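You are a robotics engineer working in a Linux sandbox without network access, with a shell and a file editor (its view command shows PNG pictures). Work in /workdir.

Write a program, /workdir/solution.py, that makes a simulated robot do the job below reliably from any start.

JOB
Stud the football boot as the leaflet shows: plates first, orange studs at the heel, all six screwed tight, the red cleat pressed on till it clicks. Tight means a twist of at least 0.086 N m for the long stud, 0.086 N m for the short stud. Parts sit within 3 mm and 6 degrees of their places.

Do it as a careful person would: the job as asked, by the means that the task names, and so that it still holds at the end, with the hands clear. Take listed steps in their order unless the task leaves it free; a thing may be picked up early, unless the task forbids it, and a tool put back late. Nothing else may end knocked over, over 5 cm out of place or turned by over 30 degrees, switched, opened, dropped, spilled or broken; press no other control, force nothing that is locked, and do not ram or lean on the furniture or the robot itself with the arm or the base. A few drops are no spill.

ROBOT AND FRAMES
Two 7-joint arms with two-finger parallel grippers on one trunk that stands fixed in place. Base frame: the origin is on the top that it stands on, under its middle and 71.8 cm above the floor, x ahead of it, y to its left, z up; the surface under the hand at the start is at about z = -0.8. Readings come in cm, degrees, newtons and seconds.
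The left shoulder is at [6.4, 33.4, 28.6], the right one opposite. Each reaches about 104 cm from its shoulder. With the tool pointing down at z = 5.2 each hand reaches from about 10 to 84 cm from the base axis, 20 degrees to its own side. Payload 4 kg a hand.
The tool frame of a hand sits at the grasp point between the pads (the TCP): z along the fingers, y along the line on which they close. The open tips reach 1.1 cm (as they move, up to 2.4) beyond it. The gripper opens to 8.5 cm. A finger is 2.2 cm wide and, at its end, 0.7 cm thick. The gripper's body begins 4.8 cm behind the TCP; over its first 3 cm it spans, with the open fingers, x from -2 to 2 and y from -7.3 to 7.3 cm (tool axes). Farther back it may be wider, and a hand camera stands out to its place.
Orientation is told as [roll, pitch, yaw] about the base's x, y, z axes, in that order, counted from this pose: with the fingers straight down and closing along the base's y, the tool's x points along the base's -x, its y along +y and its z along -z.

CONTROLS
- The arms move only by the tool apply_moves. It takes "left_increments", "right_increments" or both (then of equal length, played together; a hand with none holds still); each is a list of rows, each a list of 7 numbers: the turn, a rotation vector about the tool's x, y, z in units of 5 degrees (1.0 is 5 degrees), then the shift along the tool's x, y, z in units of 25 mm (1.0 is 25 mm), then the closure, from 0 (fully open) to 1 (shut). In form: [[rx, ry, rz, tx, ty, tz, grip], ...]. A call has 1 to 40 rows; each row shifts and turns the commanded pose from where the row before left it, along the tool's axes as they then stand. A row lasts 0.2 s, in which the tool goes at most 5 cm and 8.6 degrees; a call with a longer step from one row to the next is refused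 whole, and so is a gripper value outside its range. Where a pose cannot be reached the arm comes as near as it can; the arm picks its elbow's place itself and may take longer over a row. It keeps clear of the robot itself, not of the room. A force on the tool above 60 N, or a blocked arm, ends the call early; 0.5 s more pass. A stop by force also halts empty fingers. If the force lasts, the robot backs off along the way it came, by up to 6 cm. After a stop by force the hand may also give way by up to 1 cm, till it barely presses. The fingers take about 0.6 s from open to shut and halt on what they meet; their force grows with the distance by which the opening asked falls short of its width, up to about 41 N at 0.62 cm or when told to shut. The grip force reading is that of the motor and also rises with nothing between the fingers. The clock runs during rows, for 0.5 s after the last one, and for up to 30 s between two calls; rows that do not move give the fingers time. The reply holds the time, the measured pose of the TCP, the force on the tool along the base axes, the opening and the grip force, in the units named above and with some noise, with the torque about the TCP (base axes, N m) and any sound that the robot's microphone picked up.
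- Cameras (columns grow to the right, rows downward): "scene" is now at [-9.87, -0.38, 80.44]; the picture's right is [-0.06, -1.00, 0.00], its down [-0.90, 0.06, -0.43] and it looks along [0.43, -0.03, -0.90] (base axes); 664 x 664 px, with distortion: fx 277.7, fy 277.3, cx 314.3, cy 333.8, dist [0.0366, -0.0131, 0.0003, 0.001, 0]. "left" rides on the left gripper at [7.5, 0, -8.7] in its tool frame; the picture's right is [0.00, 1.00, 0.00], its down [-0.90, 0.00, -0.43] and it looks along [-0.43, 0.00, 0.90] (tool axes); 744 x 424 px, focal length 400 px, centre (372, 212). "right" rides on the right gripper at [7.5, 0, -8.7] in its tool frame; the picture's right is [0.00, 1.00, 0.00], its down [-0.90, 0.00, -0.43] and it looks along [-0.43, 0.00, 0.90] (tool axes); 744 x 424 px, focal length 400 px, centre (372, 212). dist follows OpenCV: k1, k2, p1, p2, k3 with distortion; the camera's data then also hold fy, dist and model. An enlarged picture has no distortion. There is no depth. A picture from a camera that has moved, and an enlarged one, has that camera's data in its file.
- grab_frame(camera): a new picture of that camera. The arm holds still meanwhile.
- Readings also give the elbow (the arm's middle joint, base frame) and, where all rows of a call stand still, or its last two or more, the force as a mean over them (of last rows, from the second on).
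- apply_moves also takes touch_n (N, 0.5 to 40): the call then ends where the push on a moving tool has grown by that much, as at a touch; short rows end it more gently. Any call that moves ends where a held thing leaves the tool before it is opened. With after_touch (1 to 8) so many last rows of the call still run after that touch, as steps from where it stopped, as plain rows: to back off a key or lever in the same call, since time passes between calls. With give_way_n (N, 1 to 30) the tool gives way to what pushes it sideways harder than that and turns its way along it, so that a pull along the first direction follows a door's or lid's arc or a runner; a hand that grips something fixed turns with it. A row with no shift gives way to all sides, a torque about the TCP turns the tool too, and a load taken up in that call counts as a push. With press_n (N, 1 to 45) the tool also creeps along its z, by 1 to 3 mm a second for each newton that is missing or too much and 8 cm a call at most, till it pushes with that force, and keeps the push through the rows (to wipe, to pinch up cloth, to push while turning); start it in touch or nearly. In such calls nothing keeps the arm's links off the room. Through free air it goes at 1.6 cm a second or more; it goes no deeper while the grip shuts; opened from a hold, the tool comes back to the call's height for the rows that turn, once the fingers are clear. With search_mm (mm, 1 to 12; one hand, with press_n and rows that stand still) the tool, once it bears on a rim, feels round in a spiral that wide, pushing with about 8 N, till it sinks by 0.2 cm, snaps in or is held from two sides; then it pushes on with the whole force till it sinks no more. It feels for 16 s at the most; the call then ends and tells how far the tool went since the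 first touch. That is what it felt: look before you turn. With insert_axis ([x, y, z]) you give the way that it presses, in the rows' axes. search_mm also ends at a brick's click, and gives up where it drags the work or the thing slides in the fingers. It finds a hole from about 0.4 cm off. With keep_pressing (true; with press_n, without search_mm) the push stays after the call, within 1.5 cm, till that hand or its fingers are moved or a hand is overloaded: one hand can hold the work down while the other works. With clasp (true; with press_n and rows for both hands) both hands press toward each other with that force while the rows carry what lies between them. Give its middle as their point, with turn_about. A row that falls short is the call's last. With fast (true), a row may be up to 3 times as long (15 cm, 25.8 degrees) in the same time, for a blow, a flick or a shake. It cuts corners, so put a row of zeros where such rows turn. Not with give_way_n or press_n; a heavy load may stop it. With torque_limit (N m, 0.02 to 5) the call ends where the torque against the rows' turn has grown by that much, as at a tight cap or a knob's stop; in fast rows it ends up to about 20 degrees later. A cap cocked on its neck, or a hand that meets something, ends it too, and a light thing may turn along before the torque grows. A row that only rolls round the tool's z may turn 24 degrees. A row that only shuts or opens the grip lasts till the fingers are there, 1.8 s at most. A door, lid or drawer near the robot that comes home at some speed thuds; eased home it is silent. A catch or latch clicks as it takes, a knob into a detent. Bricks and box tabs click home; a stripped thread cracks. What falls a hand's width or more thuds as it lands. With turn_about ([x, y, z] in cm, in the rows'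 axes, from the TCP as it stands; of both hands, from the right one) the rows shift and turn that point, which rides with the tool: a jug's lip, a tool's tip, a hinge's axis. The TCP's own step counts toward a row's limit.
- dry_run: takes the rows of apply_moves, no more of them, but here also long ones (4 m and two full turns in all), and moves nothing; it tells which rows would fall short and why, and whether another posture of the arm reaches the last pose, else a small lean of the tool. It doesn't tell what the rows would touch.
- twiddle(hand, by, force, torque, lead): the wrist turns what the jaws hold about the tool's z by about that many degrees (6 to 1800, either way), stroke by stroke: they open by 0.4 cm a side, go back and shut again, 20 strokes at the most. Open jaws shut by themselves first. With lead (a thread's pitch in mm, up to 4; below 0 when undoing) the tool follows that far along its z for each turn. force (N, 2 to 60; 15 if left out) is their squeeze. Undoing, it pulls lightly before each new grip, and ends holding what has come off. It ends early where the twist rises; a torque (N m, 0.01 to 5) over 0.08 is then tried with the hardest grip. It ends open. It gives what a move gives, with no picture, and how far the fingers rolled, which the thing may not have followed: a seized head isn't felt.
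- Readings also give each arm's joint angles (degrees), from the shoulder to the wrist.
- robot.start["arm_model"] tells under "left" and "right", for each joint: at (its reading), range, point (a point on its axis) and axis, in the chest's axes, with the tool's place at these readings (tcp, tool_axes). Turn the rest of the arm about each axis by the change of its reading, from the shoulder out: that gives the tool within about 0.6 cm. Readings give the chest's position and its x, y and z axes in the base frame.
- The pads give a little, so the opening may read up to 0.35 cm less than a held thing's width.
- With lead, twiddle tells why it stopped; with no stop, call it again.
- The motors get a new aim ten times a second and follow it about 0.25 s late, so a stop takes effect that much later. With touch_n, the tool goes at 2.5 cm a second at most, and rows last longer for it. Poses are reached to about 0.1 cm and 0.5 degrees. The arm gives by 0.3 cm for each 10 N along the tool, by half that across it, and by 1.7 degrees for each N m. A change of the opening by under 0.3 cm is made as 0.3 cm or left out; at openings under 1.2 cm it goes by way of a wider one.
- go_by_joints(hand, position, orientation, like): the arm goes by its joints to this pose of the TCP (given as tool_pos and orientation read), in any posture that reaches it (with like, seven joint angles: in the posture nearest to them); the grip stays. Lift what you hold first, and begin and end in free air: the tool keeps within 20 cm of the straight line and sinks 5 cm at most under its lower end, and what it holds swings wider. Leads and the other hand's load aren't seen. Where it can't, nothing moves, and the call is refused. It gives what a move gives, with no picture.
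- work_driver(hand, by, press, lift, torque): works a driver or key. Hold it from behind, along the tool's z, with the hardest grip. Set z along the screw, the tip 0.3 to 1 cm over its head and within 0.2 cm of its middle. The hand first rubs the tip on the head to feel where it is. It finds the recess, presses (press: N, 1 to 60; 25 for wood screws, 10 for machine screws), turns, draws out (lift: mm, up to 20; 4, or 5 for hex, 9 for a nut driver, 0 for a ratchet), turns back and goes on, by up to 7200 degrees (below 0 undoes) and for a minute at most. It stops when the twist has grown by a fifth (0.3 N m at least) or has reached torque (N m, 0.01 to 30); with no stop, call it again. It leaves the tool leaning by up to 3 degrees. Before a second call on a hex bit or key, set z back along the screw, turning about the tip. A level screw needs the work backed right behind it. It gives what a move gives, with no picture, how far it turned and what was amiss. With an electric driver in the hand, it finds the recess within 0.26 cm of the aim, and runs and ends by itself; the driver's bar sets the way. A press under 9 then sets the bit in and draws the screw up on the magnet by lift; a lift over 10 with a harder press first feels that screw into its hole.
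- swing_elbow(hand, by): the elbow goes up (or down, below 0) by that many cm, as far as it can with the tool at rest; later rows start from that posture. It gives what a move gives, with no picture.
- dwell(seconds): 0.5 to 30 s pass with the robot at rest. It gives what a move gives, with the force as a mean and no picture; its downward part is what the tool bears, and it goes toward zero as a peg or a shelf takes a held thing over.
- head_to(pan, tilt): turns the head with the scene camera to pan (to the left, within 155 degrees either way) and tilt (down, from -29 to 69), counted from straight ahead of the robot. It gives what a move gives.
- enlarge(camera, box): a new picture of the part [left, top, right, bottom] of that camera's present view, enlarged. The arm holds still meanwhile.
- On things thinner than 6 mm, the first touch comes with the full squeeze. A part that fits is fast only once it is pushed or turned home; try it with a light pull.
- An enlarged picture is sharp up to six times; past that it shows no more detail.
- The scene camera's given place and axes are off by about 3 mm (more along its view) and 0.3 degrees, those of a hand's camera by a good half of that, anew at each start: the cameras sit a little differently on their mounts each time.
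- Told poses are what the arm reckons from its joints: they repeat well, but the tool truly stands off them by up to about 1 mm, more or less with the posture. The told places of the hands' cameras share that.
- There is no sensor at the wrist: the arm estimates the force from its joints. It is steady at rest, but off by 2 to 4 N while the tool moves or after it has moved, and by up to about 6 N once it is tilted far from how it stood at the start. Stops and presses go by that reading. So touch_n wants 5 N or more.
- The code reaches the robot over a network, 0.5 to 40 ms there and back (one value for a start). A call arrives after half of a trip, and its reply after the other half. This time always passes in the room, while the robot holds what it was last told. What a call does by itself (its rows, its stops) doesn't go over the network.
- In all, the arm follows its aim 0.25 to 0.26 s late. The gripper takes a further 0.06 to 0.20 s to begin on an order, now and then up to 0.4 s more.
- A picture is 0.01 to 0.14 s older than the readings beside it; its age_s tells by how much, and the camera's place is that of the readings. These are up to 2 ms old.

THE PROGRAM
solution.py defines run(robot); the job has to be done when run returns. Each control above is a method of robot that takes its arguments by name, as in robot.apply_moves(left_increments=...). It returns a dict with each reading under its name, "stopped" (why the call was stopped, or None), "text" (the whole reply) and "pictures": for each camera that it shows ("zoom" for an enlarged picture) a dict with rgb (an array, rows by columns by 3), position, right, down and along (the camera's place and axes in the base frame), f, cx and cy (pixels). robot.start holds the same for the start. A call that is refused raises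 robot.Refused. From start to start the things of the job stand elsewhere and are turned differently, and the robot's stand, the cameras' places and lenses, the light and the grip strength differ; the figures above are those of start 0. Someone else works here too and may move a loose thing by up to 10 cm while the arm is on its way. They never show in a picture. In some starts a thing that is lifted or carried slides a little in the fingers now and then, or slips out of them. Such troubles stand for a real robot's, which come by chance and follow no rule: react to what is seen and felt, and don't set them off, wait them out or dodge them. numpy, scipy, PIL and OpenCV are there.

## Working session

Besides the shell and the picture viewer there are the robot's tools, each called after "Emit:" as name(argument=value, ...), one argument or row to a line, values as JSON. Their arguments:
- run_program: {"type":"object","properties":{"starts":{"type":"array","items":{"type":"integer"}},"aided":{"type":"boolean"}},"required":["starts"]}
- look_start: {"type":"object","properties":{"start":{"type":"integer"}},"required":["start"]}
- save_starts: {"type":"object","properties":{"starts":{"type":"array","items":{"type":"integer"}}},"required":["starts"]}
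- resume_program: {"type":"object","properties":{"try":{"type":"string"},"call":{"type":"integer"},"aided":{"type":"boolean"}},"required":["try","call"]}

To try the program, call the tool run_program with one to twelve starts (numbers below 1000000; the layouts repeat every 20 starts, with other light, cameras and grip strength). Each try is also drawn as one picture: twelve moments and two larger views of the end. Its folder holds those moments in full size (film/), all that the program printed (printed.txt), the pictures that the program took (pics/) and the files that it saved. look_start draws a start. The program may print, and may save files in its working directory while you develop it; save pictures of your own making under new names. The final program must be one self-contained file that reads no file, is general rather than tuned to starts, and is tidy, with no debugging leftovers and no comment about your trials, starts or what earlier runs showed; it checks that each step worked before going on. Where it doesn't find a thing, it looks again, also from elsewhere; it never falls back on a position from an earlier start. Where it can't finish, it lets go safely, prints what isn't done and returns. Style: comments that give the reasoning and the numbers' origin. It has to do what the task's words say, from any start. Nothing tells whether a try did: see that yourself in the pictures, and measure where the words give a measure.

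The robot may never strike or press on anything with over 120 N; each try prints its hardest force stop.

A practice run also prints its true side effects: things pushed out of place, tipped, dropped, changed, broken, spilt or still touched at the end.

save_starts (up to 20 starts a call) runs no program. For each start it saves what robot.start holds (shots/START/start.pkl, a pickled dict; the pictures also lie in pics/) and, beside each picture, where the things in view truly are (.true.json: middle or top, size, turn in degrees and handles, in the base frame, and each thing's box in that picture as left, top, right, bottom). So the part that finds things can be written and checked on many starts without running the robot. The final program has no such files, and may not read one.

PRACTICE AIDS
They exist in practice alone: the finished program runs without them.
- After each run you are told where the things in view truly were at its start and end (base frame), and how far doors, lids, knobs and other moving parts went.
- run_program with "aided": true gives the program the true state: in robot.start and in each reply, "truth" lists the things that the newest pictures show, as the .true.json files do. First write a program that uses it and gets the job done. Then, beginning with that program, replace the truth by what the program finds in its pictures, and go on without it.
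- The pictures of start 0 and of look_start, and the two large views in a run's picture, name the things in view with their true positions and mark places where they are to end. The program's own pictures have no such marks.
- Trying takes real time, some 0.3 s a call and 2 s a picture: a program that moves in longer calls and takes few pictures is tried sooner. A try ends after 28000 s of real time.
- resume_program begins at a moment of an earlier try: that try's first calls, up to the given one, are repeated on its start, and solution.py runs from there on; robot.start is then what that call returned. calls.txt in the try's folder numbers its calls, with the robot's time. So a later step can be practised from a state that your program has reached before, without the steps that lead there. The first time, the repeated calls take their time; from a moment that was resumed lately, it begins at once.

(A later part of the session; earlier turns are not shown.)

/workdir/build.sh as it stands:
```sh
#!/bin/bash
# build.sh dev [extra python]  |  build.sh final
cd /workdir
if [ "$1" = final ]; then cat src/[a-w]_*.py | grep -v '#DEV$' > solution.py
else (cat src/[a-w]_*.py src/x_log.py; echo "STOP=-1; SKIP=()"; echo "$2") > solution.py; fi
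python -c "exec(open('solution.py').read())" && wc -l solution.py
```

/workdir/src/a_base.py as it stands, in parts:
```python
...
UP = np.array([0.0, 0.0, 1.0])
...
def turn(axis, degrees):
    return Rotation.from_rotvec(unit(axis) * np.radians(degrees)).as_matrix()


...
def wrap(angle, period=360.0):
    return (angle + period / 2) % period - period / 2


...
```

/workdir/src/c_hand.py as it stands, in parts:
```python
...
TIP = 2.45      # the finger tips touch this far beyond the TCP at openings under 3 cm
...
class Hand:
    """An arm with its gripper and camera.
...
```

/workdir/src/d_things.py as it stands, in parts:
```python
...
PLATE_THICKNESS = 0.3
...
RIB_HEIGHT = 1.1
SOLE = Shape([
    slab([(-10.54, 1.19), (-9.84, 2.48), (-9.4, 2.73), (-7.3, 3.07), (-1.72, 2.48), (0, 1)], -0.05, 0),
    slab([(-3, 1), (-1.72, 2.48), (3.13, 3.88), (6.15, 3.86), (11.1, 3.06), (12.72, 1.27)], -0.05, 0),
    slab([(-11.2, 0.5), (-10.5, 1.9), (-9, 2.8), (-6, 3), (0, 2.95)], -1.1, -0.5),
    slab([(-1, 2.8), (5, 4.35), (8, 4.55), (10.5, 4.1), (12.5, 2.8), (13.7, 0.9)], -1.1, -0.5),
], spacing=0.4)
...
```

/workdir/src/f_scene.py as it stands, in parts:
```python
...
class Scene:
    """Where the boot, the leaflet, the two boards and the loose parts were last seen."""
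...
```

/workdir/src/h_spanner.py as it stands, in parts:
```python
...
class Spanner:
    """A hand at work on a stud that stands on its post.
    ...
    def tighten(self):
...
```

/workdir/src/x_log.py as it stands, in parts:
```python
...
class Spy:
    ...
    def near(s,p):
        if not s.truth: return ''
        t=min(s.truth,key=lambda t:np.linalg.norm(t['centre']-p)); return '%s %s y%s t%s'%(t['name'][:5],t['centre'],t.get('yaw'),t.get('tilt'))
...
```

Emit:
run_program(
  starts=[7003],
  aided=true,
)

```text
start 7003: the program ran to its end; ended at 746 s after 381 calls; force stops 0; side effects: none; picture: runs/047_start7003/film.png
truly, at the start (base frame, cm): football boot middle [20.4, 4.6, 7.7], turned -92.0 degrees; black stud plate middle [23.4, 22.9, 2.2], turned -88.0 degrees; blue stud plate middle [28.2, 31.0, 2.2], turned -88.0 degrees; green stud plate middle [18.2, 30.7, 2.2], turned -88.0 degrees; long stud middle [21.6, -30.5, 1.4], turned 52.0 degrees; long stud middle [30.6, -14.9, 1.4], turned -88.0 degrees; short stud middle [23.2, -25.3, 1.2], turned 136.0 degrees; short stud middle [30.3, -30.2, 1.2], turned -159.0 degrees; short stud middle [21.5, -14.7, 1.2], turned -14.0 degrees; short stud middle [26.1, -20.2, 1.2], turned -146.0 degrees; centre cleat middle [33.8, -20.5, 1.2], turned -77.0 degrees; football boot leaflet middle [47.4, -18.1, 12.9], turned -90.0 degrees; sticker middle [31.6, 6.6, -0.3], turned -79.0 degrees; boot stud board middle [24.8, -21.1, 0.0], turned -88.0 degrees
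truly, at the end (base frame, cm): football boot middle [20.4, 4.6, 7.7], turned -92.0 degrees; black stud plate middle [20.6, 13.4, 15.2], turned -92.0 degrees; blue stud plate middle [20.2, 1.4, 15.2], turned -92.0 degrees; green stud plate middle [20.1, -4.2, 15.2], turned -92.0 degrees; long stud middle [21.6, -30.5, 1.4], turned 52.0 degrees; long stud middle [18.8, 13.5, 16.0], turned -123.0 degrees; short stud middle [23.2, -25.3, 1.2], turned 136.0 degrees; short stud middle [30.3, -30.2, 1.2], turned -159.0 degrees; short stud middle [21.5, -14.7, 1.2], turned -14.0 degrees; short stud middle [26.1, -20.2, 1.2], turned -146.0 degrees; centre cleat middle [20.4, 5.8, 15.5], turned -170.0 degrees; lamp head middle [62.0, 47.0, 34.0], turned to 0.1 degrees (shut 0.0, open 30.0); lamp switch middle [67.0, 49.3, 41.3], turned to 60.0 degrees (shut 0.0, open 60.0)
truly, parts that move: lamp head turns from 0 (shut) to 30 (open) degrees: 0.1 at the start, 0.1 to 0.1 on the way, 0.1 at the end; lamp switch turns from 0 (shut) to 60 (open) degrees: 60 at the start, 60 to 60 on the way, 60 at the end; left desk drawer slides from 0 (shut) to 260 (open) mm: 0 at the start, 0 to 0 on the way, 0 at the end; right desk drawer slides from 0 (shut) to 260 (open) mm: 0 at the start, 0 to 0 on the way, 0 at the end
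clock 745.6 real 855 cpu 65
```

```bash
cd /workdir && grep " stroke " runs/047_start7003/notes.txt | cut -c1-330; sed -n '338,372p' runs/047_start7003/trace.txt | cut -c1-200; diff <(cut -d' ' -f1,4 runs/047_start7003/calls.txt) <(cut -d' ' -f1,4 runs/046_start7003/calls.txt) | head -8; sed -n '296,299p' runs/047_start7003/calls.txt; grep -n "STATE\|settled\|down" runs/047_start7003/notes.txt | tail -6
```

```text
307 595s stroke 270 [1.76, 1.76] 16.1 [-0.06 0.03 0.07] [-2.1 -2.6 2.6] long [18.8, 13.5, 16.5] y-28.0 t0
312 610s stroke 540 [1.76, 1.72] 15.7 [-0.02 -0.04 0.11] [ 1. -1.3 3.6] long [18.8, 13.5, 16.4] y58.0 t0
317 625s stroke 810 [1.72, 1.67] 16.3 [-0.06 0.02 0.06] [-2. -0.5 2.2] long [18.8, 13.5, 16.3] y143.0 t0
322 639s stroke 1080 [1.67, 1.67] 22.6 [-0.05 -0.01 0.01] [ 0.6 -0.4 0.5] long [18.8, 13.5, 16.3] y-128.0 t0
327 653s stroke 1350 [1.67, 1.67] 22.4 [-0.04 -0.03 0.07] [ 0.1 -1.2 2.6] long [18.8, 13.5, 16.2] y-38.0 t0
332 668s stroke 1620 [1.65, 1.65] 22.5 [-0.07 0.04 0.07] [-2.3 -2. 1.9] long [18.8, 13.5, 16.2] y52.0 t0
337 682s stroke 1890 [1.65, 1.67] 17.2 [-0.05 0.03 0.12] [-3. -0.6 2.2] long [18.8, 13.5, 16.1] y142.0 t0
365 714s stroke 2160 [1.67, 1.67, 1.67, 1.65, 1.65, 1.65, 1.65, 1.65, 1.65, 1.65, 1.65, 1.65, 1.65, 1.65, 1.65, 1.65, 1.65, 1.65, 1.65, 1.65, 1.65, 1.65, 1.65, 1.67, 1.72] 23.4 [-0.06 0.01 0.07] [-0.6 -1.1 0.9] long [18.8, 13.5, 16.0] y-123.0 t0
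338 683.9 apply r 2  [18.79,13.48,18.41] [0.2,0.0,119.0] F [-0.6,0.7,-0.7] T 0.08 g 2.31 0.1 q [83,30,13,90,-8,61,-129] long  [18.8,13.5,16.1] y142.0 t0 
339 684.8 apply r 2  [18.88,13.5,18.4] [0.2,0.0,119.5] F [0.1,-0.3,-0.5] T -0.03 g 2.31 0.1 q [83,30,13,90,-8,61,-128] long  [18.8,13.5,16.1] y142.0 t0 
340 690.3 apply r 25  [18.86,13.46,18.37] [0.0,0.1,29.5] F [0.4,0.3,-0.4] T 0.02 g 2.31 0.0 q [43,42,-55,89,36,69,105] long  [18.8,13.5,16.1] y142.0 t0 
341 691.5 apply r 2  [18.84,13.49,18.37] [0.1,0.1,29.5] F [0.1,1.3,0.1] T 0.05 g 1.67 22.3 q [43,42,-55,89,36,69,105] long  [18.8,13.5,16.1] y142.0 t0 
342 692.4 apply r 2  [18.84,13.48,18.37] [0.1,0.1,18.4] F [0.5,0.2,0.3] T -0.03 g 1.67 22.4 q [44,40,-52,89,34,68,96] long  [18.8,13.5,16.1] y131.0 t0 
343 693.4 apply r 2  [18.84,13.47,18.37] [0.2,0.1,7.2] F [0.4,0.2,0.0] T -0.02 g 1.67 22.3 q [45,39,-50,89,32,66,86] long  [18.8,13.5,16.1] y119.0 t0 
344 694.3 apply r 2  [18.84,13.48,18.37] [-0.1,0.2,-4.0] F [-0.3,-0.9,-0.1] T -0.01 g 1.65 22.6 q [47,38,-47,89,29,66,77] long  [18.8,13.5,16.1] y108.0 t0 
345 695.2 apply r 2  [18.84,13.47,18.37] [-0.1,0.2,-15.6] F [-0.8,0.5,0.5] T -0.05 g 1.65 22.2 q [48,37,-44,89,27,65,67] long  [18.8,13.5,16.1] y97.0 t0 
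346 696.2 apply r 2  [18.83,13.47,18.37] [0.0,-0.1,-26.8] F [-0.6,-1.3,-0.2] T -0.15 g 1.65 22.2 q [50,36,-41,89,25,64,57] long  [18.8,13.5,16.1] y85.0 t0 
347 697.1 apply r 2  [18.83,13.46,18.37] [0.0,0.0,-37.9] F [-0.4,-0.1,0.2] T 0.13 g 1.65 22.3 q [51,35,-38,89,23,64,48] long  [18.8,13.5,16.1] y74.0 t0 
348 698.0 apply r 2  [18.83,13.46,18.37] [0.0,0.0,-48.9] F [0.7,-0.8,0.5] T 0.0 g 1.65 22.0 q [53,35,-35,89,22,63,38] long  [18.8,13.5,16.1] y63.0 t0 
349 699.0 apply r 2  [18.83,13.45,18.37] [0.0,0.0,-60.5] F [0.4,-0.9,-0.1] T 0.02 g 1.65 22.5 q [54,34,-32,89,20,62,28] long  [18.8,13.5,16.1] y52.0 t0 
350 699.9 apply r 2  [18.83,13.45,18.37] [0.0,0.1,-71.7] F [0.5,0.2,0.3] T 0.01 g 1.65 22.2 q [56,33,-29,89,18,62,19] long  [18.8,13.5,16.1] y41.0 t0 
351 700.9 apply r 2  [18.81,13.44,18.37] [-0.1,0.1,-82.7] F [0.2,-0.4,0.9] T 0.02 g 1.65 22.3 q [58,33,-26,90,16,61,9] long  [18.8,13.5,16.1] y30.0 t0 
352 701.8 apply r 2  [18.81,13.43,18.37] [-0.1,0.2,-94.1] F [0.1,0.3,-0.4] T 0.04 g 1.65 22.0 q [59,32,-23,90,14,61,0] long  [18.8,13.5,16.1] y18.0 t0 
353 702.7 apply r 2  [18.81,13.44,18.37] [-0.1,-0.1,-105.5] F [0.2,0.2,0.1] T 0.1 g 1.65 21.7 q [61,32,-20,90,12,61,-10] long  [18.8,13.5,16.1] y7.0 t0 
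354 703.7 apply r 2  [18.8,13.44,18.37] [-0.1,-0.1,-116.7] F [0.8,0.6,-0.8] T -0.07 g 1.65 22.2 q [63,31,-18,90,10,61,-20] long  [18.8,13.5,16.1] y-4.0 t0 
355 704.6 apply r 2  [18.8,13.44,18.37] [-0.2,0.0,-127.7] F [1.5,-0.3,0.7] T 0.08 g 1.65 22.5 q [65,31,-15,90,9,60,-30] long  [18.8,13.5,16.1] y-15.0 t0 
356 705.5 apply r 2  [18.8,13.43,18.37] [-0.2,0.0,-138.9] F [0.1,-1.4,0.5] T 0.04 g 1.65 21.9 q [66,31,-12,90,7,60,-39] long  [18.8,13.5,16.1] y-27.0 t0 
357 706.5 apply r 2  [18.8,13.45,18.37] [0.0,-0.2,-150.3] F [0.1,-0.6,-0.2] T -0.08 g 1.65 22.2 q [68,30,-9,90,5,60,-49] long  [18.8,13.5,16.1] y-38.0 t0 
358 707.4 apply r 2  [18.78,13.44,18.37] [0.0,0.0,-161.7] F [1.7,-0.3,1.3] T 0.01 g 1.65 22.2 q [70,30,-6,90,4,60,-59] long  [18.8,13.5,16.1] y-49.0 t0 
359 708.4 apply r 2  [18.78,13.44,18.37] [0.0,0.0,-172.8] F [0.3,-0.4,-0.2] T -0.06 g 1.65 21.8 q [72,30,-4,90,2,60,-69] long  [18.8,13.5,16.0] y-60.0 t0 
360 709.3 apply r 2  [18.78,13.45,18.37] [-0.1,0.0,175.9] F [0.2,-0.3,0.3] T -0.06 g 1.65 22.7 q [74,30,-1,90,0,60,-79] long  [18.8,13.5,16.0] y-72.0 t0 
361 710.2 apply r 2  [18.78,13.45,18.37] [-0.1,0.0,164.4] F [-0.4,-0.6,1.4] T -0.12 g 1.65 22.4 q [76,30,2,90,-1,60,-89] long  [18.8,13.5,16.0] y-83.0 t0 
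362 711.2 apply r 2  [18.78,13.45,18.37] [-0.1,-0.1,153.4] F [-0.4,0.0,0.1] T 0.04 g 1.65 22.3 q [78,30,5,90,-3,60,-99] long  [18.8,13.5,16.0] y-94.0 t0 
363 712.1 apply r 2  [18.78,13.47,18.37] [0.2,0.1,142.2] F [-1.2,-0.1,0.5] T -0.03 g 1.65 22.0 q [79,30,8,90,-4,60,-108] long  [18.8,13.5,16.0] y-105.0 t0 
364 713.0 apply r 2  [18.8,13.46,18.37] [0.2,-0.1,131.0] F [-0.3,-1.1,0.5] T 0.23 g 1.67 22.5 q [81,30,10,90,-6,60,-118] long  [18.8,13.5,16.0] y-115.0 t0 
365 714.0 apply r 2  [18.78,13.46,18.37] [-0.1,0.1,119.9] F [-0.6,-1.1,0.9] T 0.37 g 1.72 23.4 q [83,30,13,90,-7,60,-128] long  [18.8,13.5,16.0] y-123.0 t0 
366 715.1 apply r 2  [18.79,13.46,18.37] [-0.1,0.1,119.3] F [-0.9,-0.9,0.5] T 0.06 g 2.31 0.0 q [83,30,13,90,-8,60,-129] long  [18.8,13.5,16.0] y-124.0 t0 
367 716.0 apply r 2  [18.78,13.46,18.37] [-0.1,0.1,119.3] F [-0.9,-0.9,0.5] T 0.07 g 2.31 0.0 q [83,30,13,90,-8,60,-129] long  [18.8,13.5,16.0] y-124.0 t0 
368 717.2 apply r 3  [18.85,13.43,21.3] [-0.1,0.1,119.3] F [0.0,0.4,0.0] T 0.03 g 2.31 0.1 q [83,28,14,88,-7,65,-129] long  [18.8,13.5,16.0] y-124.0 t0 
369 718.3 apply r 3  [18.87,13.47,25.06] [-0.1,0.1,119.3] F [0.3,-1.3,-1.5] T -0.01 g 2.31 0.1 q [83,26,14,84,-6,71,-130] long  [18.8,13.5,16.0] y-124.0 t0 
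370 720.9 apply r 10  [20.22,13.43,25.04] [0.2,0.2,177.8] F [0.5,0.0,0.3] T 0.02 g 2.31 0.0 q [73,27,0,82,0,71,-75] long  [18.8,13.5,16.0] y-124.0 t0 
371 722.4 apply r 2  [20.21,13.43,25.05] [0.2,0.2,177.8] F [0.5,0.0,0.4] T 0.02 g 8.47 0.1 q [73,27,0,82,0,71,-75] long  [18.8,13.5,16.0] y-124.0 t0 
372 enlarge right check long stud
47c47
< 47 apply_moves
---
> 47 enlarge
49,50c49,50
< 49 enlarge
< 50 apply_moves
---
296 572.9 s apply_moves
297 574.1 s apply_moves
298 575.3 s apply_moves
299 576.8 s apply_moves
107:237 474s STATE is_on
113:259 511s STATE fit
127:290 564s settled [-0.09 -0.02 0.98]
130:294 570s down [-0.08 0.02 0.56] long [18.8, 13.5, 16.5] y-115.0 t0
131:296 573s STATE is_on
142:368 717s STATE is_on
```

```bash
cd /workdir && cat e19.py | head -50; cat > e20.py <<'E'
def _run(robot):
    hand=Hand(robot,'right'); scene=Scene(robot); site=scene.sites[4]; site.turned=1890
    print('start',hand.p,hand.gap,hand.squeeze,hand.force,robot.start['right_orientation'],robot.near(hand.p-2*UP))
    R=turn(UP,-92.0); tips=RIB_HEIGHT-PLATE_THICKNESS+0.06+0.05
    post=hand.p-(tips+TIP)*UP
    scene.places[SOLE]=np.r_[post-R@site.at,-92.0]
    sp=Spanner(hand,scene,site); sp.tips=tips; sp.yaw=sp.middle+135
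    print(sp.yaw,wrap(sp.yaw))
    sp.middle+=wrap(robot.start['right_orientation'][2]-sp.yaw); sp.yaw=sp.middle+135
    sp.shut=SHUT; hand.opening=sp.LOOSE
    try: sp.tighten()
    except Trouble as t: print(t)
SHUT=1.7-0.45-0.3
E
./build.sh dev "$(cat e20.py)"
```

```text
def stud(J,k): return min(J.robot.truth,key=lambda t:np.linalg.norm(t['centre']-J.at[k]))
def rel(J,k):
    b=[t for t in J.robot.truth if t['name']=='football boot']
    return stud(J,k)['yaw']-b[0]['yaw']
def series(J,k,jobs):
    sc=J.scene; h=J.hands[0]; site=sc.sites[k]
    J.is_on(h,site); J.at={k:sc.on_boot(site.at)+UP}; J.off=J.at[k][:2]-stud(J,k)['centre'][:2]
    h.set_jaws(Spanner.LOOSE); S=Spanner(h,sc,site); print('site',k,stud(J,k)['centre'])
    for kw in jobs:
        S.post[:2]=np.array(stud(J,k)['centre'][:2])+J.off; S.yaw=S.middle
        h.set_jaws(S.LOOSE); J.go(h,S.post+(TIP+3)*UP,down(S.yaw)); S.shift(0.86,0)
        y0=rel(J,k); t0=J.robot.last['clock']
        h.call(J.robot.twiddle,hand='right',**kw); h.aim_p,h.aim_R,h.opening=h.p,h.R,2.5
        J.at[k]=np.array(stud(J,k)['centre'])
        print(kw,int(y0-rel(J,k))%360,round(J.robot.last['clock']-t0),J.at[k],stud(J,k)['foot_top_z'],[l for l in J.robot.last['text'].split('\n') if not l.startswith(('left_','right_','chest','head ','clock'))])
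        h.rise(3)
def exp(J):
    J.prepare()
    series(J,4,[dict(by=-120,force=30,lead=-0.8),dict(by=360,lead=0.8,torque=0.1),dict(by=360,lead=0.8,torque=0.15),dict(by=360,lead=0.8,torque=0.25),dict(by=360,lead=0.8,torque=0.4),dict(by=360,lead=0.8,torque=0.8)])
Job.run=exp
2323 solution.py
```

Emit:
resume_program(
  try="046_start7003",
  call=338,
  aided=true,
)

```text
start 7003: the program ran to its end; ended at 717 s after 35 calls; force stops 0; side effects: none; picture: runs/048_start7003/film.png
truly, at the start (base frame, cm): football boot middle [20.4, 4.6, 7.7], turned -92.0 degrees; black stud plate middle [23.4, 22.9, 2.2], turned -88.0 degrees; blue stud plate middle [28.2, 31.0, 2.2], turned -88.0 degrees; green stud plate middle [18.2, 30.7, 2.2], turned -88.0 degrees; long stud middle [21.6, -30.5, 1.4], turned 52.0 degrees; long stud middle [30.6, -14.9, 1.4], turned -88.0 degrees; short stud middle [23.2, -25.3, 1.2], turned 136.0 degrees; short stud middle [30.3, -30.2, 1.2], turned -159.0 degrees; short stud middle [21.5, -14.7, 1.2], turned -14.0 degrees; short stud middle [26.1, -20.2, 1.2], turned -146.0 degrees; centre cleat middle [33.8, -20.5, 1.2], turned -77.0 degrees; football boot leaflet middle [47.4, -18.1, 12.9], turned -90.0 degrees; sticker middle [31.6, 6.6, -0.3], turned -79.0 degrees; boot stud board middle [24.8, -21.1, 0.0], turned -88.0 degrees
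truly, at the end (base frame, cm): football boot middle [20.4, 4.7, 7.7], turned -92.0 degrees; black stud plate middle [20.6, 13.4, 15.2], turned -92.0 degrees; blue stud plate middle [20.1, 1.4, 15.2], turned -92.0 degrees; green stud plate middle [20.0, -4.1, 15.2], turned -92.0 degrees; long stud middle [21.6, -30.5, 1.4], turned 52.0 degrees; long stud middle [18.8, 13.5, 16.0], turned -131.0 degrees; short stud middle [23.2, -25.3, 1.2], turned 136.0 degrees; short stud middle [30.3, -30.2, 1.2], turned -159.0 degrees; short stud middle [21.5, -14.7, 1.2], turned -14.0 degrees; short stud middle [26.1, -20.2, 1.2], turned -146.0 degrees; centre cleat middle [20.4, 5.9, 15.5], turned -171.0 degrees; stud plate board middle [23.3, 26.9, 0.6], turned -88.0 degrees; sticker middle [31.6, 6.6, -0.3], turned -79.0 degrees; lamp head middle [62.0, 47.0, 34.0], turned to 0.1 degrees (shut 0.0, open 30.0); lamp switch middle [67.0, 49.3, 41.3], turned to 60.0 degrees (shut 0.0, open 60.0); black tin lid middle [16.6, 45.9, 1.3], turned -90.0 degrees
truly, parts that move: lamp head turns from 0 (shut) to 30 (open) degrees: 0.1 at the start, 0.1 to 0.1 on the way, 0.1 at the end; lamp switch turns from 0 (shut) to 60 (open) degrees: 60 at the start, 60 to 60 on the way, 60 at the end; left desk drawer slides from 0 (shut) to 260 (open) mm: 0 at the start, 0 to 0 on the way, 0 at the end; right desk drawer slides from 0 (shut) to 260 (open) mm: 0 at the start, 0 to 0 on the way, 0 at the end
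start [18.8  13.45 18.44] 2.31 0.0 [ 0.3 -0.1  0.3] [0.0, 0.1, 29.4] long  [18.8, 13.5, 16.1] y142.0 t0
389.596808960871 29.59680896087093
clock 716.9 real 75 cpu 1
```

```bash
cd /workdir && grep " stroke " runs/048_start7003/notes.txt | cut -c1-330; sed -n '24,36p' runs/048_start7003/trace.txt | cut -c1-200; cat > e21.py <<'E'
def run(robot):
    s=robot.start
    t=min(s['truth'],key=lambda t:np.linalg.norm(np.array(t['centre'])-s['right_tool_pos']+2*UP)) if s.get('truth') else {}
    print([s['right_'+k] for k in ('tool_pos','orientation','force','wrist_torque','finger_gap','gripper_force')],t.get('centre'),t.get('yaw'),s.get('stopped'))
E
./build.sh dev "$(cat e21.py)"
```

```text
27 704s stroke 2160 [1.65, 1.65, 1.65, 1.65, 1.65, 1.65, 1.65, 1.65, 1.65, 1.65, 1.65, 1.65, 1.65, 1.65, 1.65, 1.65, 1.65, 1.65, 1.65, 1.65, 1.65, 1.65, 1.65, 1.67, 1.67] 22.4 [ 0.02 -0.03 0.08] [ 0.6 0.5 -0.5] long [18.8, 13.5, 16.0] y-125.0 t0
32 714s stroke 2171 [1.67, 1.76] 18.0 [0.01 0.02 0.05] [-0.5 0.2 4.5] long [18.8, 13.5, 16.0] y-131.0 t0
24 700.8 apply r 2  [18.84,13.42,18.46] [-0.2,0.1,153.1] F [0.6,-0.7,0.6] T 0.03 g 1.65 22.4 q [78,30,5,90,-3,60,-99] long  [18.8,13.5,16.0] y-94.0 t0 
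25 701.8 apply r 2  [18.83,13.42,18.46] [-0.2,0.1,141.9] F [0.4,0.6,-0.3] T 0.03 g 1.65 22.6 q [80,30,8,90,-4,60,-109] long  [18.8,13.5,16.0] y-105.0 t0 
26 702.7 apply r 2  [18.83,13.42,18.46] [-0.3,0.0,131.0] F [-0.6,0.4,0.3] T 0.22 g 1.67 21.8 q [81,30,10,91,-6,60,-118] long  [18.8,13.5,16.0] y-116.0 t0 
27 703.6 apply r 2  [18.82,13.42,18.46] [-0.3,0.0,119.8] F [0.6,0.5,-0.5] T 0.1 g 1.67 22.4 q [83,30,13,91,-7,60,-128] long  [18.8,13.5,16.0] y-125.0 t0 
28 704.8 apply r 2  [18.81,13.42,18.46] [-0.3,-0.1,119.3] F [0.5,0.5,-0.6] T 0.0 g 2.31 0.1 q [83,30,13,91,-7,60,-129] long  [18.8,13.5,16.0] y-125.0 t0 
29 705.7 apply r 2  [18.82,13.42,18.46] [-0.3,-0.1,119.3] F [0.6,0.5,-0.6] T 0.0 g 2.31 0.0 q [83,30,13,91,-7,60,-129] long  [18.8,13.5,16.0] y-125.0 t0 
30 711.3 apply r 25  [18.83,13.44,18.46] [0.2,-0.2,29.7] F [0.6,-0.6,-0.7] T -0.01 g 2.31 0.2 q [43,41,-54,89,35,68,106] long  [18.8,13.5,16.0] y-125.0 t0 
31 712.7 apply r 2  [18.82,13.48,18.44] [-0.2,0.0,29.4] F [-0.7,0.4,-0.2] T 0.05 g 1.67 18.0 q [44,41,-54,88,35,69,106] long  [18.8,13.5,16.0] y-125.0 t0 
32 713.6 apply r 2  [18.81,13.47,18.46] [-0.1,0.1,18.1] F [-0.5,0.2,4.5] T -0.06 g 1.76 18.0 q [45,40,-51,88,33,68,96] long  [18.8,13.5,16.0] y-131.0 t0 
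33 714.8 apply r 2  [18.84,13.42,18.46] [-0.1,0.1,18.0] F [0.0,0.2,0.9] T -0.1 g 2.31 0.0 q [45,40,-51,89,33,68,96] long  [18.8,13.5,16.0] y-131.0 t0 
34 715.7 apply r 2  [18.84,13.42,18.46] [-0.1,0.1,18.0] F [0.0,0.2,0.9] T -0.1 g 2.31 0.1 q [45,40,-51,89,33,68,96] long  [18.8,13.5,16.0] y-131.0 t0 
35 716.9 apply r 3  [18.83,13.44,21.42] [-0.1,0.1,18.0] F [-0.1,-0.1,-1.0] T -0.02 g 2.31 0.1 q [44,38,-52,86,31,72,98] long  [18.8,13.5,16.0] y-131.0 t0 
2314 solution.py
```

Emit:
resume_program(
  try="046_start7003",
  call=363,
  aided=true,
)

```text
start 7003: the program ran to its end; ended at 701 s after 0 calls; force stops 0; side effects: boot stud heel b is still touched; picture: runs/049_start7003/film.png
truly, at the start (base frame, cm): football boot middle [20.4, 4.6, 7.7], turned -92.0 degrees; black stud plate middle [23.4, 22.9, 2.2], turned -88.0 degrees; blue stud plate middle [28.2, 31.0, 2.2], turned -88.0 degrees; green stud plate middle [18.2, 30.7, 2.2], turned -88.0 degrees; long stud middle [21.6, -30.5, 1.4], turned 52.0 degrees; long stud middle [30.6, -14.9, 1.4], turned -88.0 degrees; short stud middle [23.2, -25.3, 1.2], turned 136.0 degrees; short stud middle [30.3, -30.2, 1.2], turned -159.0 degrees; short stud middle [21.5, -14.7, 1.2], turned -14.0 degrees; short stud middle [26.1, -20.2, 1.2], turned -146.0 degrees; centre cleat middle [33.8, -20.5, 1.2], turned -77.0 degrees; football boot leaflet middle [47.4, -18.1, 12.9], turned -90.0 degrees; sticker middle [31.6, 6.6, -0.3], turned -79.0 degrees; boot stud board middle [24.8, -21.1, 0.0], turned -88.0 degrees
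truly, at the end (base frame, cm): football boot middle [20.4, 4.6, 7.7], turned -92.0 degrees; black stud plate middle [20.7, 13.3, 15.2], turned -92.0 degrees; blue stud plate middle [20.2, 1.3, 15.2], turned -92.0 degrees; green stud plate middle [20.0, -4.2, 15.2], turned -92.0 degrees; long stud middle [21.6, -30.5, 1.4], turned 52.0 degrees; long stud middle [18.8, 13.5, 16.0], turned -125.0 degrees; short stud middle [23.2, -25.3, 1.2], turned 136.0 degrees; short stud middle [30.3, -30.2, 1.2], turned -159.0 degrees; short stud middle [21.5, -14.7, 1.2], turned -14.0 degrees; short stud middle [26.1, -20.2, 1.2], turned -146.0 degrees; centre cleat middle [20.4, 5.8, 15.5], turned -171.0 degrees; stud plate board middle [23.3, 26.9, 0.6], turned -88.0 degrees; sticker middle [31.6, 6.6, -0.3], turned -79.0 degrees; lamp head middle [62.0, 47.0, 34.0], turned to 0.1 degrees (shut 0.0, open 30.0); lamp switch middle [67.0, 49.3, 41.3], turned to 60.0 degrees (shut 0.0, open 60.0); black tin lid middle [16.6, 45.9, 1.3], turned -90.0 degrees
truly, parts that move: lamp head turns from 0 (shut) to 30 (open) degrees: 0.1 at the start, 0.1 to 0.1 on the way, 0.1 at the end; lamp switch turns from 0 (shut) to 60 (open) degrees: 60 at the start, 60 to 60 on the way, 60 at the end
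[[18.81, 13.43, 18.47], [0.0, -0.3, 119.9], [-2.4, -0.6, -0.7], [0.14, 0.23, 0.3], 1.67, 22.6] [18.8, 13.5, 16.0] -125.0 None
```

Emit:
resume_program(
  try="046_start7003",
  call=367,
  aided=true,
)

```text
start 7003: the program ran to its end; ended at 711 s after 0 calls; force stops 0; side effects: boot stud heel b is still touched; picture: runs/050_start7003/film.png
truly, at the start (base frame, cm): football boot middle [20.4, 4.6, 7.7], turned -92.0 degrees; black stud plate middle [23.4, 22.9, 2.2], turned -88.0 degrees; blue stud plate middle [28.2, 31.0, 2.2], turned -88.0 degrees; green stud plate middle [18.2, 30.7, 2.2], turned -88.0 degrees; long stud middle [21.6, -30.5, 1.4], turned 52.0 degrees; long stud middle [30.6, -14.9, 1.4], turned -88.0 degrees; short stud middle [23.2, -25.3, 1.2], turned 136.0 degrees; short stud middle [30.3, -30.2, 1.2], turned -159.0 degrees; short stud middle [21.5, -14.7, 1.2], turned -14.0 degrees; short stud middle [26.1, -20.2, 1.2], turned -146.0 degrees; centre cleat middle [33.8, -20.5, 1.2], turned -77.0 degrees; football boot leaflet middle [47.4, -18.1, 12.9], turned -90.0 degrees; sticker middle [31.6, 6.6, -0.3], turned -79.0 degrees; boot stud board middle [24.8, -21.1, 0.0], turned -88.0 degrees
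truly, at the end (base frame, cm): football boot middle [20.4, 4.7, 7.7], turned -92.0 degrees; black stud plate middle [20.6, 13.4, 15.2], turned -92.0 degrees; blue stud plate middle [20.1, 1.4, 15.2], turned -92.0 degrees; green stud plate middle [20.0, -4.1, 15.2], turned -92.0 degrees; long stud middle [21.6, -30.5, 1.4], turned 52.0 degrees; long stud middle [18.8, 13.6, 16.0], turned -125.0 degrees; short stud middle [23.2, -25.3, 1.2], turned 136.0 degrees; short stud middle [30.3, -30.2, 1.2], turned -159.0 degrees; short stud middle [21.5, -14.7, 1.2], turned -14.0 degrees; short stud middle [26.1, -20.2, 1.2], turned -146.0 degrees; centre cleat middle [20.4, 5.9, 15.4], turned -171.0 degrees; stud plate board middle [23.3, 26.9, 0.6], turned -88.0 degrees; sticker middle [31.6, 6.6, -0.3], turned -79.0 degrees; lamp head middle [62.0, 47.0, 34.0], turned to 0.1 degrees (shut 0.0, open 30.0); lamp switch middle [67.0, 49.3, 41.3], turned to 60.0 degrees (shut 0.0, open 60.0); black tin lid middle [16.6, 45.9, 1.3], turned -90.0 degrees
truly, parts that move: lamp head turns from 0 (shut) to 30 (open) degrees: 0.1 at the start, 0.1 to 0.1 on the way, 0.1 at the end; lamp switch turns from 0 (shut) to 60 (open) degrees: 60 at the start, 60 to 60 on the way, 60 at the end
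[[18.83, 13.53, 18.71], [0.3, -0.3, 29.5], [0.0, 1.7, 6.3], [0.27, 0.13, 0.0], 1.43, 16.0] [18.8, 13.6, 16.0] -125.0 None
```

```bash
cd /workdir && sed -e 's/site.turned=1890/site.turned=2160/; s/0.06+0.05/0.06+0.02/' e20.py > e22.py && ./build.sh dev "$(cat e22.py)"; python - <<'E'
import re,glob,numpy as np,collections
# gap just after closing, all strokes of the last logged batches
G=collections.defaultdict(list); Z=collections.defaultdict(list)
for r in glob.glob('runs/045_*')+glob.glob('runs/034_*')+glob.glob('runs/028_*'):
    name=''
    for l in open(r+'/notes.txt'):
        if ' SITE ' in l: name='long' if 'long' in l else 'short'
        m=re.search(r'stroke (\d+) \[(.*?)\] (\S+) \[(.*?)\]',l)
        if m:
            g=eval('['+m[2]+']'); G[name].append(min(g)); Z[name].append(float(m[4].split()[2]))
            if min(g)<1.6: print(r,l[:150])
for k in G: print(k,sorted(collections.Counter(G[k]).items()),np.percentile(Z[k],[0,5,50,95,99,100]))
E
```

```text
2323 solution.py
long [(1.63, 49), (1.64, 81), (1.65, 100), (1.66, 5), (1.67, 62), (1.68, 82), (1.69, 8), (1.71, 1), (1.72, 7), (1.73, 10), (1.75, 2), (1.76, 43), (1.77, 27), (1.79, 29), (1.8, 60), (1.81, 22)] [-0.17 -0.08 -0.02  0.04  0.06  0.08]
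short [(1.63, 80), (1.64, 213), (1.65, 137), (1.66, 67), (1.67, 589), (1.68, 957), (1.69, 41), (1.71, 44), (1.72, 53), (1.73, 59), (1.75, 69), (1.76, 229), (1.77, 94), (1.78, 22), (1.79, 107), (1.8, 239), (1.81, 175), (1.82, 26)] [-0.15 -0.05  0.    0.04  0.07  0.11]
```

Emit:
resume_program(
  try="046_start7003",
  call=366,
  aided=true,
)

```text
start 7003: the program ran to its end; ended at 779 s after 63 calls; force stops 0; side effects: none; picture: runs/051_start7003/film.png
truly, at the start (base frame, cm): football boot middle [20.4, 4.6, 7.7], turned -92.0 degrees; black stud plate middle [23.4, 22.9, 2.2], turned -88.0 degrees; blue stud plate middle [28.2, 31.0, 2.2], turned -88.0 degrees; green stud plate middle [18.2, 30.7, 2.2], turned -88.0 degrees; long stud middle [21.6, -30.5, 1.4], turned 52.0 degrees; long stud middle [30.6, -14.9, 1.4], turned -88.0 degrees; short stud middle [23.2, -25.3, 1.2], turned 136.0 degrees; short stud middle [30.3, -30.2, 1.2], turned -159.0 degrees; short stud middle [21.5, -14.7, 1.2], turned -14.0 degrees; short stud middle [26.1, -20.2, 1.2], turned -146.0 degrees; centre cleat middle [33.8, -20.5, 1.2], turned -77.0 degrees; football boot leaflet middle [47.4, -18.1, 12.9], turned -90.0 degrees; sticker middle [31.6, 6.6, -0.3], turned -79.0 degrees; boot stud board middle [24.8, -21.1, 0.0], turned -88.0 degrees
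truly, at the end (base frame, cm): football boot middle [19.6, 6.8, 7.7], turned -93.0 degrees; black stud plate middle [20.0, 15.7, 15.2], turned -93.0 degrees; blue stud plate middle [19.4, 3.7, 15.2], turned -93.0 degrees; green stud plate middle [19.1, -1.9, 15.2], turned -93.0 degrees; long stud middle [21.6, -30.5, 1.4], turned 52.0 degrees; long stud middle [18.2, 15.7, 16.0], turned -17.0 degrees; short stud middle [23.2, -25.3, 1.2], turned 136.0 degrees; short stud middle [30.3, -30.2, 1.2], turned -159.0 degrees; short stud middle [21.5, -14.7, 1.2], turned -14.0 degrees; short stud middle [26.1, -20.2, 1.2], turned -146.0 degrees; centre cleat middle [19.7, 8.0, 15.5], turned -172.0 degrees; stud plate board middle [23.3, 26.9, 0.6], turned -88.0 degrees; sticker middle [31.6, 6.6, -0.3], turned -79.0 degrees; lamp head middle [62.0, 47.0, 34.0], turned to 0.1 degrees (shut 0.0, open 30.0); lamp switch middle [67.0, 49.3, 41.3], turned to 60.0 degrees (shut 0.0, open 60.0); black tin lid middle [16.6, 45.9, 1.3], turned -90.0 degrees
truly, parts that move: lamp head turns from 0 (shut) to 30 (open) degrees: 0.1 at the start, 0.1 to 0.1 on the way, 0.1 at the end; lamp switch turns from 0 (shut) to 60 (open) degrees: 60 at the start, 60 to 60 on the way, 60 at the end
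start [18.9  13.41 18.45] 2.31 0.0 [0.  0.  0.7] [0.0, 0.0, 29.6] long  [18.8, 13.5, 16.0] y-125.0 t0
389.46952322993315 29.469523229933202
the first long stud on the black plate does not get tight
clock 779.1 real 159 cpu 1
```

```bash
cd /workdir && grep " stroke " runs/051_start7003/notes.txt | cut -c1-330; cat runs/051_start7003/trace.txt | sed 's/ q \[[^]]*\]//; s/apply r//' | cut -c1-200
```

```text
8 718s stroke 2216 [1.43, 1.41, 1.36, 1.36, 1.32, 1.32] 15.5 [-0.21 0.49 0.48] [-3.2 9.1 5.6] long [18.6, 14.0, 16.0] y-156.0 t0
16 727s stroke 2261 [1.8, 1.43, 1.41, 1.36, 1.36] 14.9 [-0.23 0.45 0.4 ] [-2.3 6.4 4.5] long [18.5, 14.3, 16.0] y176.0 t0
30 740s stroke 2374 [1.47, 1.43, 1.43, 1.43, 1.43, 1.43, 1.43, 1.41, 1.41, 1.41, 1.41] 15.9 [-0.1 0.49 0.33] [-1.7 8.6 3.4] long [18.4, 14.6, 16.0] y66.0 t0
48 762s stroke 2531 [1.43, 1.43, 1.41, 1.41, 1.41, 1.41, 1.41, 1.41, 1.36, 1.32, 1.32, 1.32, 1.32, 1.28, 1.28] 16.9 [-0.54 0.32 0.48] [-7.3 3.2 9.4] long [18.2, 15.4, 15.9] y-17.0 t0
53 769s stroke 2542 [1.47, 1.43] 21.8 [-0.31 0.46 0.21] [-3. 7.2 1.8] long [18.2, 15.5, 15.9] y-17.0 t0
60 776s stroke 2576 [1.47, 1.41, 1.41, 1.36] 28.5 [-0.2 0.51 0.32] [-2. 8.9 2.6] long [18.2, 15.7, 15.9] y-17.0 t0
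1 709.9  2  [18.89,13.41,18.48] [0.0,-0.1,29.5] F [-0.1,0.0,0.7] T -0.05 g 2.31 0.1 long  [18.8,13.5,16.0] y-125.0 t0 
2 710.8  2  [18.89,13.41,18.47] [0.0,-0.1,29.5] F [-0.1,0.0,0.7] T -0.06 g 2.31 0.1 long  [18.8,13.5,16.0] y-125.0 t0 
3 712.6  2  [18.83,13.54,18.71] [0.0,-0.1,29.4] F [-1.2,2.2,6.9] T -0.12 g 1.43 16.0 long  [18.8,13.5,16.0] y-125.0 t0 
4 713.6  2  [18.79,13.62,18.77] [0.3,-0.3,18.5] F [0.0,2.6,6.2] T 0.04 g 1.41 16.1 long  [18.7,13.6,16.0] y-131.0 t0 
5 714.5  2  [18.76,13.67,18.84] [0.5,0.0,7.1] F [-2.0,2.8,6.9] T -0.1 g 1.36 15.1 long  [18.7,13.7,16.0] y-138.0 t0 
6 716.0  2  [18.71,13.77,18.87] [0.8,0.4,-4.0] F [-1.7,6.5,8.2] T 0.14 g 1.36 16.5 long  [18.7,13.8,16.0] y-144.0 t0 
7 716.9  2  [18.7,13.85,18.92] [0.9,0.6,-15.4] F [-2.9,6.0,10.4] T 0.08 g 1.32 16.4 long  [18.6,13.9,16.0] y-149.0 t0 
8 717.8  2  [18.69,13.9,18.92] [1.0,0.5,-26.4] F [-3.2,9.1,5.6] T -0.11 g 1.32 15.5 long  [18.6,14.0,16.0] y-156.0 t0 
9 718.8  2  [18.67,13.76,18.4] [0.0,0.1,-26.9] F [0.1,-0.2,0.2] T -0.01 g 2.31 0.1 long  [18.6,14.0,16.0] y-156.0 t0 
10 719.7  2  [18.67,13.77,18.42] [0.1,0.1,-26.9] F [0.0,-0.2,0.1] T 0.0 g 2.31 0.1 long  [18.6,14.0,16.0] y-156.0 t0 
11 721.5  6  [18.71,13.78,18.4] [0.1,0.0,29.5] F [-0.4,-1.2,-0.5] T 0.0 g 2.31 0.1 long  [18.6,14.0,16.0] y-156.0 t0 
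12 722.4  2  [18.62,13.98,18.41] [0.5,-0.1,29.6] F [-1.8,1.9,0.0] T 0.06 g 1.8 24.0 long  [18.6,14.0,16.0] y-156.0 t0 
13 723.8  2  [18.55,14.06,18.76] [0.3,0.1,18.4] F [-3.4,1.9,8.2] T 0.02 g 1.43 16.0 long  [18.6,14.1,16.0] y-158.0 t0 
14 724.8  2  [18.54,14.16,18.81] [0.5,0.1,7.2] F [-3.2,3.7,4.6] T 0.14 g 1.41 15.8 long  [18.6,14.2,16.0] y-165.0 t0 
15 725.7  2  [18.54,14.2,18.82] [0.9,0.4,-4.1] F [-2.0,6.5,5.2] T -0.03 g 1.36 15.2 long  [18.5,14.2,16.0] y-173.0 t0 
16 726.6  2  [18.5,14.25,18.83] [0.6,0.1,-15.3] F [-2.3,6.4,4.5] T 0.03 g 1.36 14.9 long  [18.5,14.3,16.0] y176.0 t0 
17 727.6  2  [18.49,14.17,18.42] [0.1,0.0,-15.2] F [-0.1,0.4,0.7] T -0.04 g 2.35 0.0 long  [18.5,14.3,16.0] y176.0 t0 
18 728.5  2  [18.49,14.17,18.42] [0.1,0.0,-15.3] F [-0.1,0.4,0.7] T -0.04 g 2.35 0.1 long  [18.5,14.3,16.0] y176.0 t0 
19 730.1  5  [18.54,14.17,18.46] [0.2,-0.1,29.7] F [0.0,-0.6,0.4] T 0.1 g 2.35 0.1 long  [18.5,14.3,16.0] y176.0 t0 
20 731.0  2  [18.49,14.25,18.62] [0.0,0.0,29.7] F [-1.1,1.1,7.7] T 0.07 g 1.47 20.9 long  [18.5,14.3,16.0] y176.0 t0 
21 731.9  2  [18.47,14.29,18.64] [0.2,-0.2,18.3] F [0.0,2.5,2.7] T -0.02 g 1.43 21.3 long  [18.5,14.3,16.0] y165.0 t0 
22 732.9  2  [18.46,14.34,18.66] [0.2,-0.1,7.1] F [-0.8,3.5,3.4] T -0.02 g 1.43 20.5 long  [18.5,14.4,16.0] y155.0 t0 
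23 733.8  2  [18.45,14.38,18.67] [0.3,0.1,-4.2] F [-1.1,2.4,5.3] T 0.02 g 1.43 20.7 long  [18.5,14.4,16.0] y143.0 t0 
24 734.8  2  [18.46,14.44,18.7] [0.1,0.1,-15.4] F [-1.3,3.5,4.3] T 0.12 g 1.43 17.1 long  [18.5,14.4,16.0] y132.0 t0 
25 735.7  2  [18.46,14.46,18.72] [0.3,0.4,-26.5] F [-0.7,4.3,1.2] T -0.1 g 1.43 17.1 long  [18.5,14.5,16.0] y121.0 t0 
26 736.6  2  [18.44,14.52,18.71] [0.4,0.3,-37.8] F [-0.9,4.6,4.2] T -0.03 g 1.43 16.7 long  [18.5,14.5,16.0] y111.0 t0 
27 737.6  2  [18.44,14.56,18.72] [0.3,0.4,-48.9] F [-0.3,6.8,5.6] T 0.06 g 1.41 16.1 long  [18.4,14.5,16.0] y100.0 t0 
28 738.6  2  [18.44,14.6,18.74] [0.2,0.5,-60.4] F [-0.6,5.2,6.0] T 0.04 g 1.41 16.6 long  [18.4,14.6,16.0] y88.0 t0 
29 739.5  2  [18.44,14.62,18.75] [0.2,0.9,-71.5] F [-0.3,7.9,2.2] T -0.04 g 1.41 16.1 long  [18.4,14.6,16.0] y77.0 t0 
30 740.5  2  [18.44,14.65,18.76] [0.1,0.7,-82.9] F [-1.7,8.6,3.4] T 0.05 g 1.41 15.9 long  [18.4,14.6,16.0] y66.0 t0 
31 741.4  2  [18.42,14.6,18.45] [-0.1,-0.3,-82.9] F [-0.4,-0.7,0.0] T -0.03 g 2.4 0.0 long  [18.4,14.7,16.0] y66.0 t0 
32 742.4  2  [18.42,14.59,18.44] [-0.1,-0.3,-82.9] F [-0.4,-0.8,0.0] T -0.03 g 2.4 0.1 long  [18.4,14.7,16.0] y66.0 t0 
33 745.1  11  [18.46,14.57,18.42] [0.0,0.0,29.6] F [0.3,0.3,-0.8] T -0.04 g 2.4 0.1 long  [18.4,14.7,16.0] y66.0 t0 
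34 747.3  2  [18.4,14.72,18.66] [0.3,-0.1,29.5] F [0.3,3.0,3.8] T 0.03 g 1.43 29.0 long  [18.4,14.7,16.0] y66.0 t0 
35 748.2  2  [18.38,14.77,18.67] [0.1,0.1,18.3] F [-1.6,4.0,2.1] T 0.09 g 1.43 28.8 long  [18.3,14.8,16.0] y55.0 t0 
36 749.2  2  [18.38,14.81,18.67] [0.3,0.2,7.5] F [-1.5,4.5,3.1] T 0.12 g 1.41 29.3 long  [18.3,14.8,15.9] y44.0 t0 
37 750.1  2  [18.37,14.85,18.67] [0.3,0.1,-4.1] F [-1.1,5.2,3.3] T 0.02 g 1.41 28.5 long  [18.3,14.9,15.9] y33.0 t0 
38 751.0  2  [18.36,14.89,18.66] [0.2,0.3,-15.3] F [-1.9,4.8,5.3] T 0.06 g 1.41 28.5 long  [18.3,14.9,15.9] y22.0 t0 
39 752.0  2  [18.35,14.92,18.67] [0.4,0.3,-26.5] F [-1.6,6.3,1.5] T 0.05 g 1.41 28.8 long  [18.3,14.9,15.9] y11.0 t0 
40 752.9  2  [18.33,14.98,18.71] [0.2,0.5,-37.9] F [-0.4,6.5,3.5] T 0.08 g 1.41 28.9 long  [18.3,15.0,15.9] y0.0 t0 
41 753.9  2  [18.32,15.02,18.73] [0.2,0.5,-49.1] F [-0.7,6.6,4.8] T 0.0 g 1.41 28.7 long  [18.3,15.0,15.9] y-11.0 t0 
42 755.3  2  [18.31,14.99,18.76] [0.2,0.9,-60.1] F [-1.8,5.4,4.1] T 0.01 g 1.36 16.9 long  [18.3,15.1,15.9] y-16.0 t0 
43 756.2  2  [18.37,14.93,18.8] [0.1,0.6,-71.5] F [-1.5,6.0,7.1] T -0.02 g 1.32 16.7 long  [18.2,15.1,15.9] y-16.0 t0 
44 757.2  2  [18.31,14.87,18.81] [-0.1,0.5,-82.7] F [-0.9,3.7,5.8] T 0.14 g 1.32 15.7 long  [18.2,15.2,15.9] y-16.0 t0 
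45 758.1  2  [18.25,14.81,18.86] [-0.3,0.6,-93.7] F [-2.1,3.2,6.4] T 0.02 g 1.32 15.8 long  [18.2,15.2,15.9] y-16.0 t0 
46 759.0  2  [18.14,14.78,18.88] [-0.3,0.2,-105.1] F [-4.7,1.6,7.5] T 0.13 g 1.32 15.5 long  [18.2,15.3,15.9] y-16.0 t0 
47 760.0  2  [18.02,14.77,18.92] [-0.3,0.1,-116.0] F [-5.6,2.2,9.3] T 0.01 g 1.28 16.0 long  [18.2,15.3,15.9] y-17.0 t0 
48 761.5  2  [17.92,14.88,18.91] [-0.7,-0.1,-127.5] F [-7.3,3.2,9.4] T 0.11 g 1.28 16.9 long  [18.2,15.4,15.9] y-17.0 t0 
49 762.5  2  [18.04,14.74,18.37] [0.1,-0.2,-128.0] F [0.7,0.4,0.7] T -0.06 g 2.35 0.0 long  [18.2,15.4,16.0] y-17.0 t0 
50 763.4  2  [18.01,14.81,18.43] [0.0,-0.1,-128.0] F [0.7,0.3,0.7] T -0.05 g 2.35 0.0 long  [18.2,15.4,16.0] y-17.0 t0 
51 766.9  15  [17.99,14.81,18.5] [0.0,-0.2,29.6] F [-0.4,-0.5,2.0] T 0.05 g 2.4 0.7 long  [18.2,15.4,15.9] y-16.0 t0 
52 767.9  2  [17.78,15.13,18.54] [0.5,-0.3,29.8] F [-2.9,6.1,0.8] T 0.1 g 1.47 22.4 long  [18.2,15.5,15.9] y-16.0 t0 
53 768.8  2  [17.71,15.27,18.64] [0.7,0.3,19.0] F [-3.0,7.2,1.8] T 0.19 g 1.43 21.8 long  [18.2,15.5,15.9] y-17.0 t0 
54 769.8  2  [17.77,15.14,18.39] [0.0,0.0,18.5] F [0.1,-0.2,1.0] T 0.0 g 2.31 0.1 long  [18.2,15.5,16.0] y-17.0 t0 
55 770.7  2  [17.78,15.15,18.43] [0.0,-0.1,18.5] F [0.2,-0.2,0.9] T 0.0 g 2.31 0.0 long  [18.2,15.5,16.0] y-17.0 t0 
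56 771.6  2  [17.78,15.13,18.44] [0.0,-0.1,29.6] F [0.3,-1.3,0.0] T -0.09 g 2.31 0.0 long  [18.2,15.5,16.0] y-17.0 t0 
57 772.8  2  [17.77,15.29,18.58] [0.0,-0.1,29.6] F [0.9,-0.5,1.4] T -0.01 g 1.47 19.8 long  [18.2,15.5,15.9] y-17.0 t0 
58 773.7  2  [17.69,15.39,18.65] [0.1,0.3,18.5] F [-0.1,2.1,3.8] T 0.13 g 1.41 19.0 long  [18.2,15.6,15.9] y-17.0 t0 
59 774.6  2  [17.6,15.51,18.69] [0.4,0.1,7.4] F [-1.0,4.2,5.6] T 0.07 g 1.41 17.8 long  [18.2,15.6,15.9] y-17.0 t0 
60 776.1  2  [17.57,15.69,18.75] [0.7,0.0,-3.9] F [-2.0,8.9,2.6] T 0.12 g 1.36 28.5 long  [18.2,15.7,15.9] y-17.0 t0 
61 777.1  2  [17.61,15.59,18.36] [-0.1,0.0,-4.0] F [0.5,0.0,0.0] T 0.06 g 2.31 0.1 long  [18.2,15.7,16.0] y-17.0 t0 
62 778.0  2  [17.62,15.59,18.36] [-0.1,0.0,-4.1] F [0.5,0.0,0.1] T 0.05 g 2.31 0.0 long  [18.2,15.7,16.0] y-17.0 t0 
63 779.1  3  [17.6,15.64,21.43] [-0.1,0.0,-4.1] F [-0.4,-0.9,-1.6] T -0.01 g 2.31 0.1 long  [18.2,15.7,16.0] y-17.0 t0 
```

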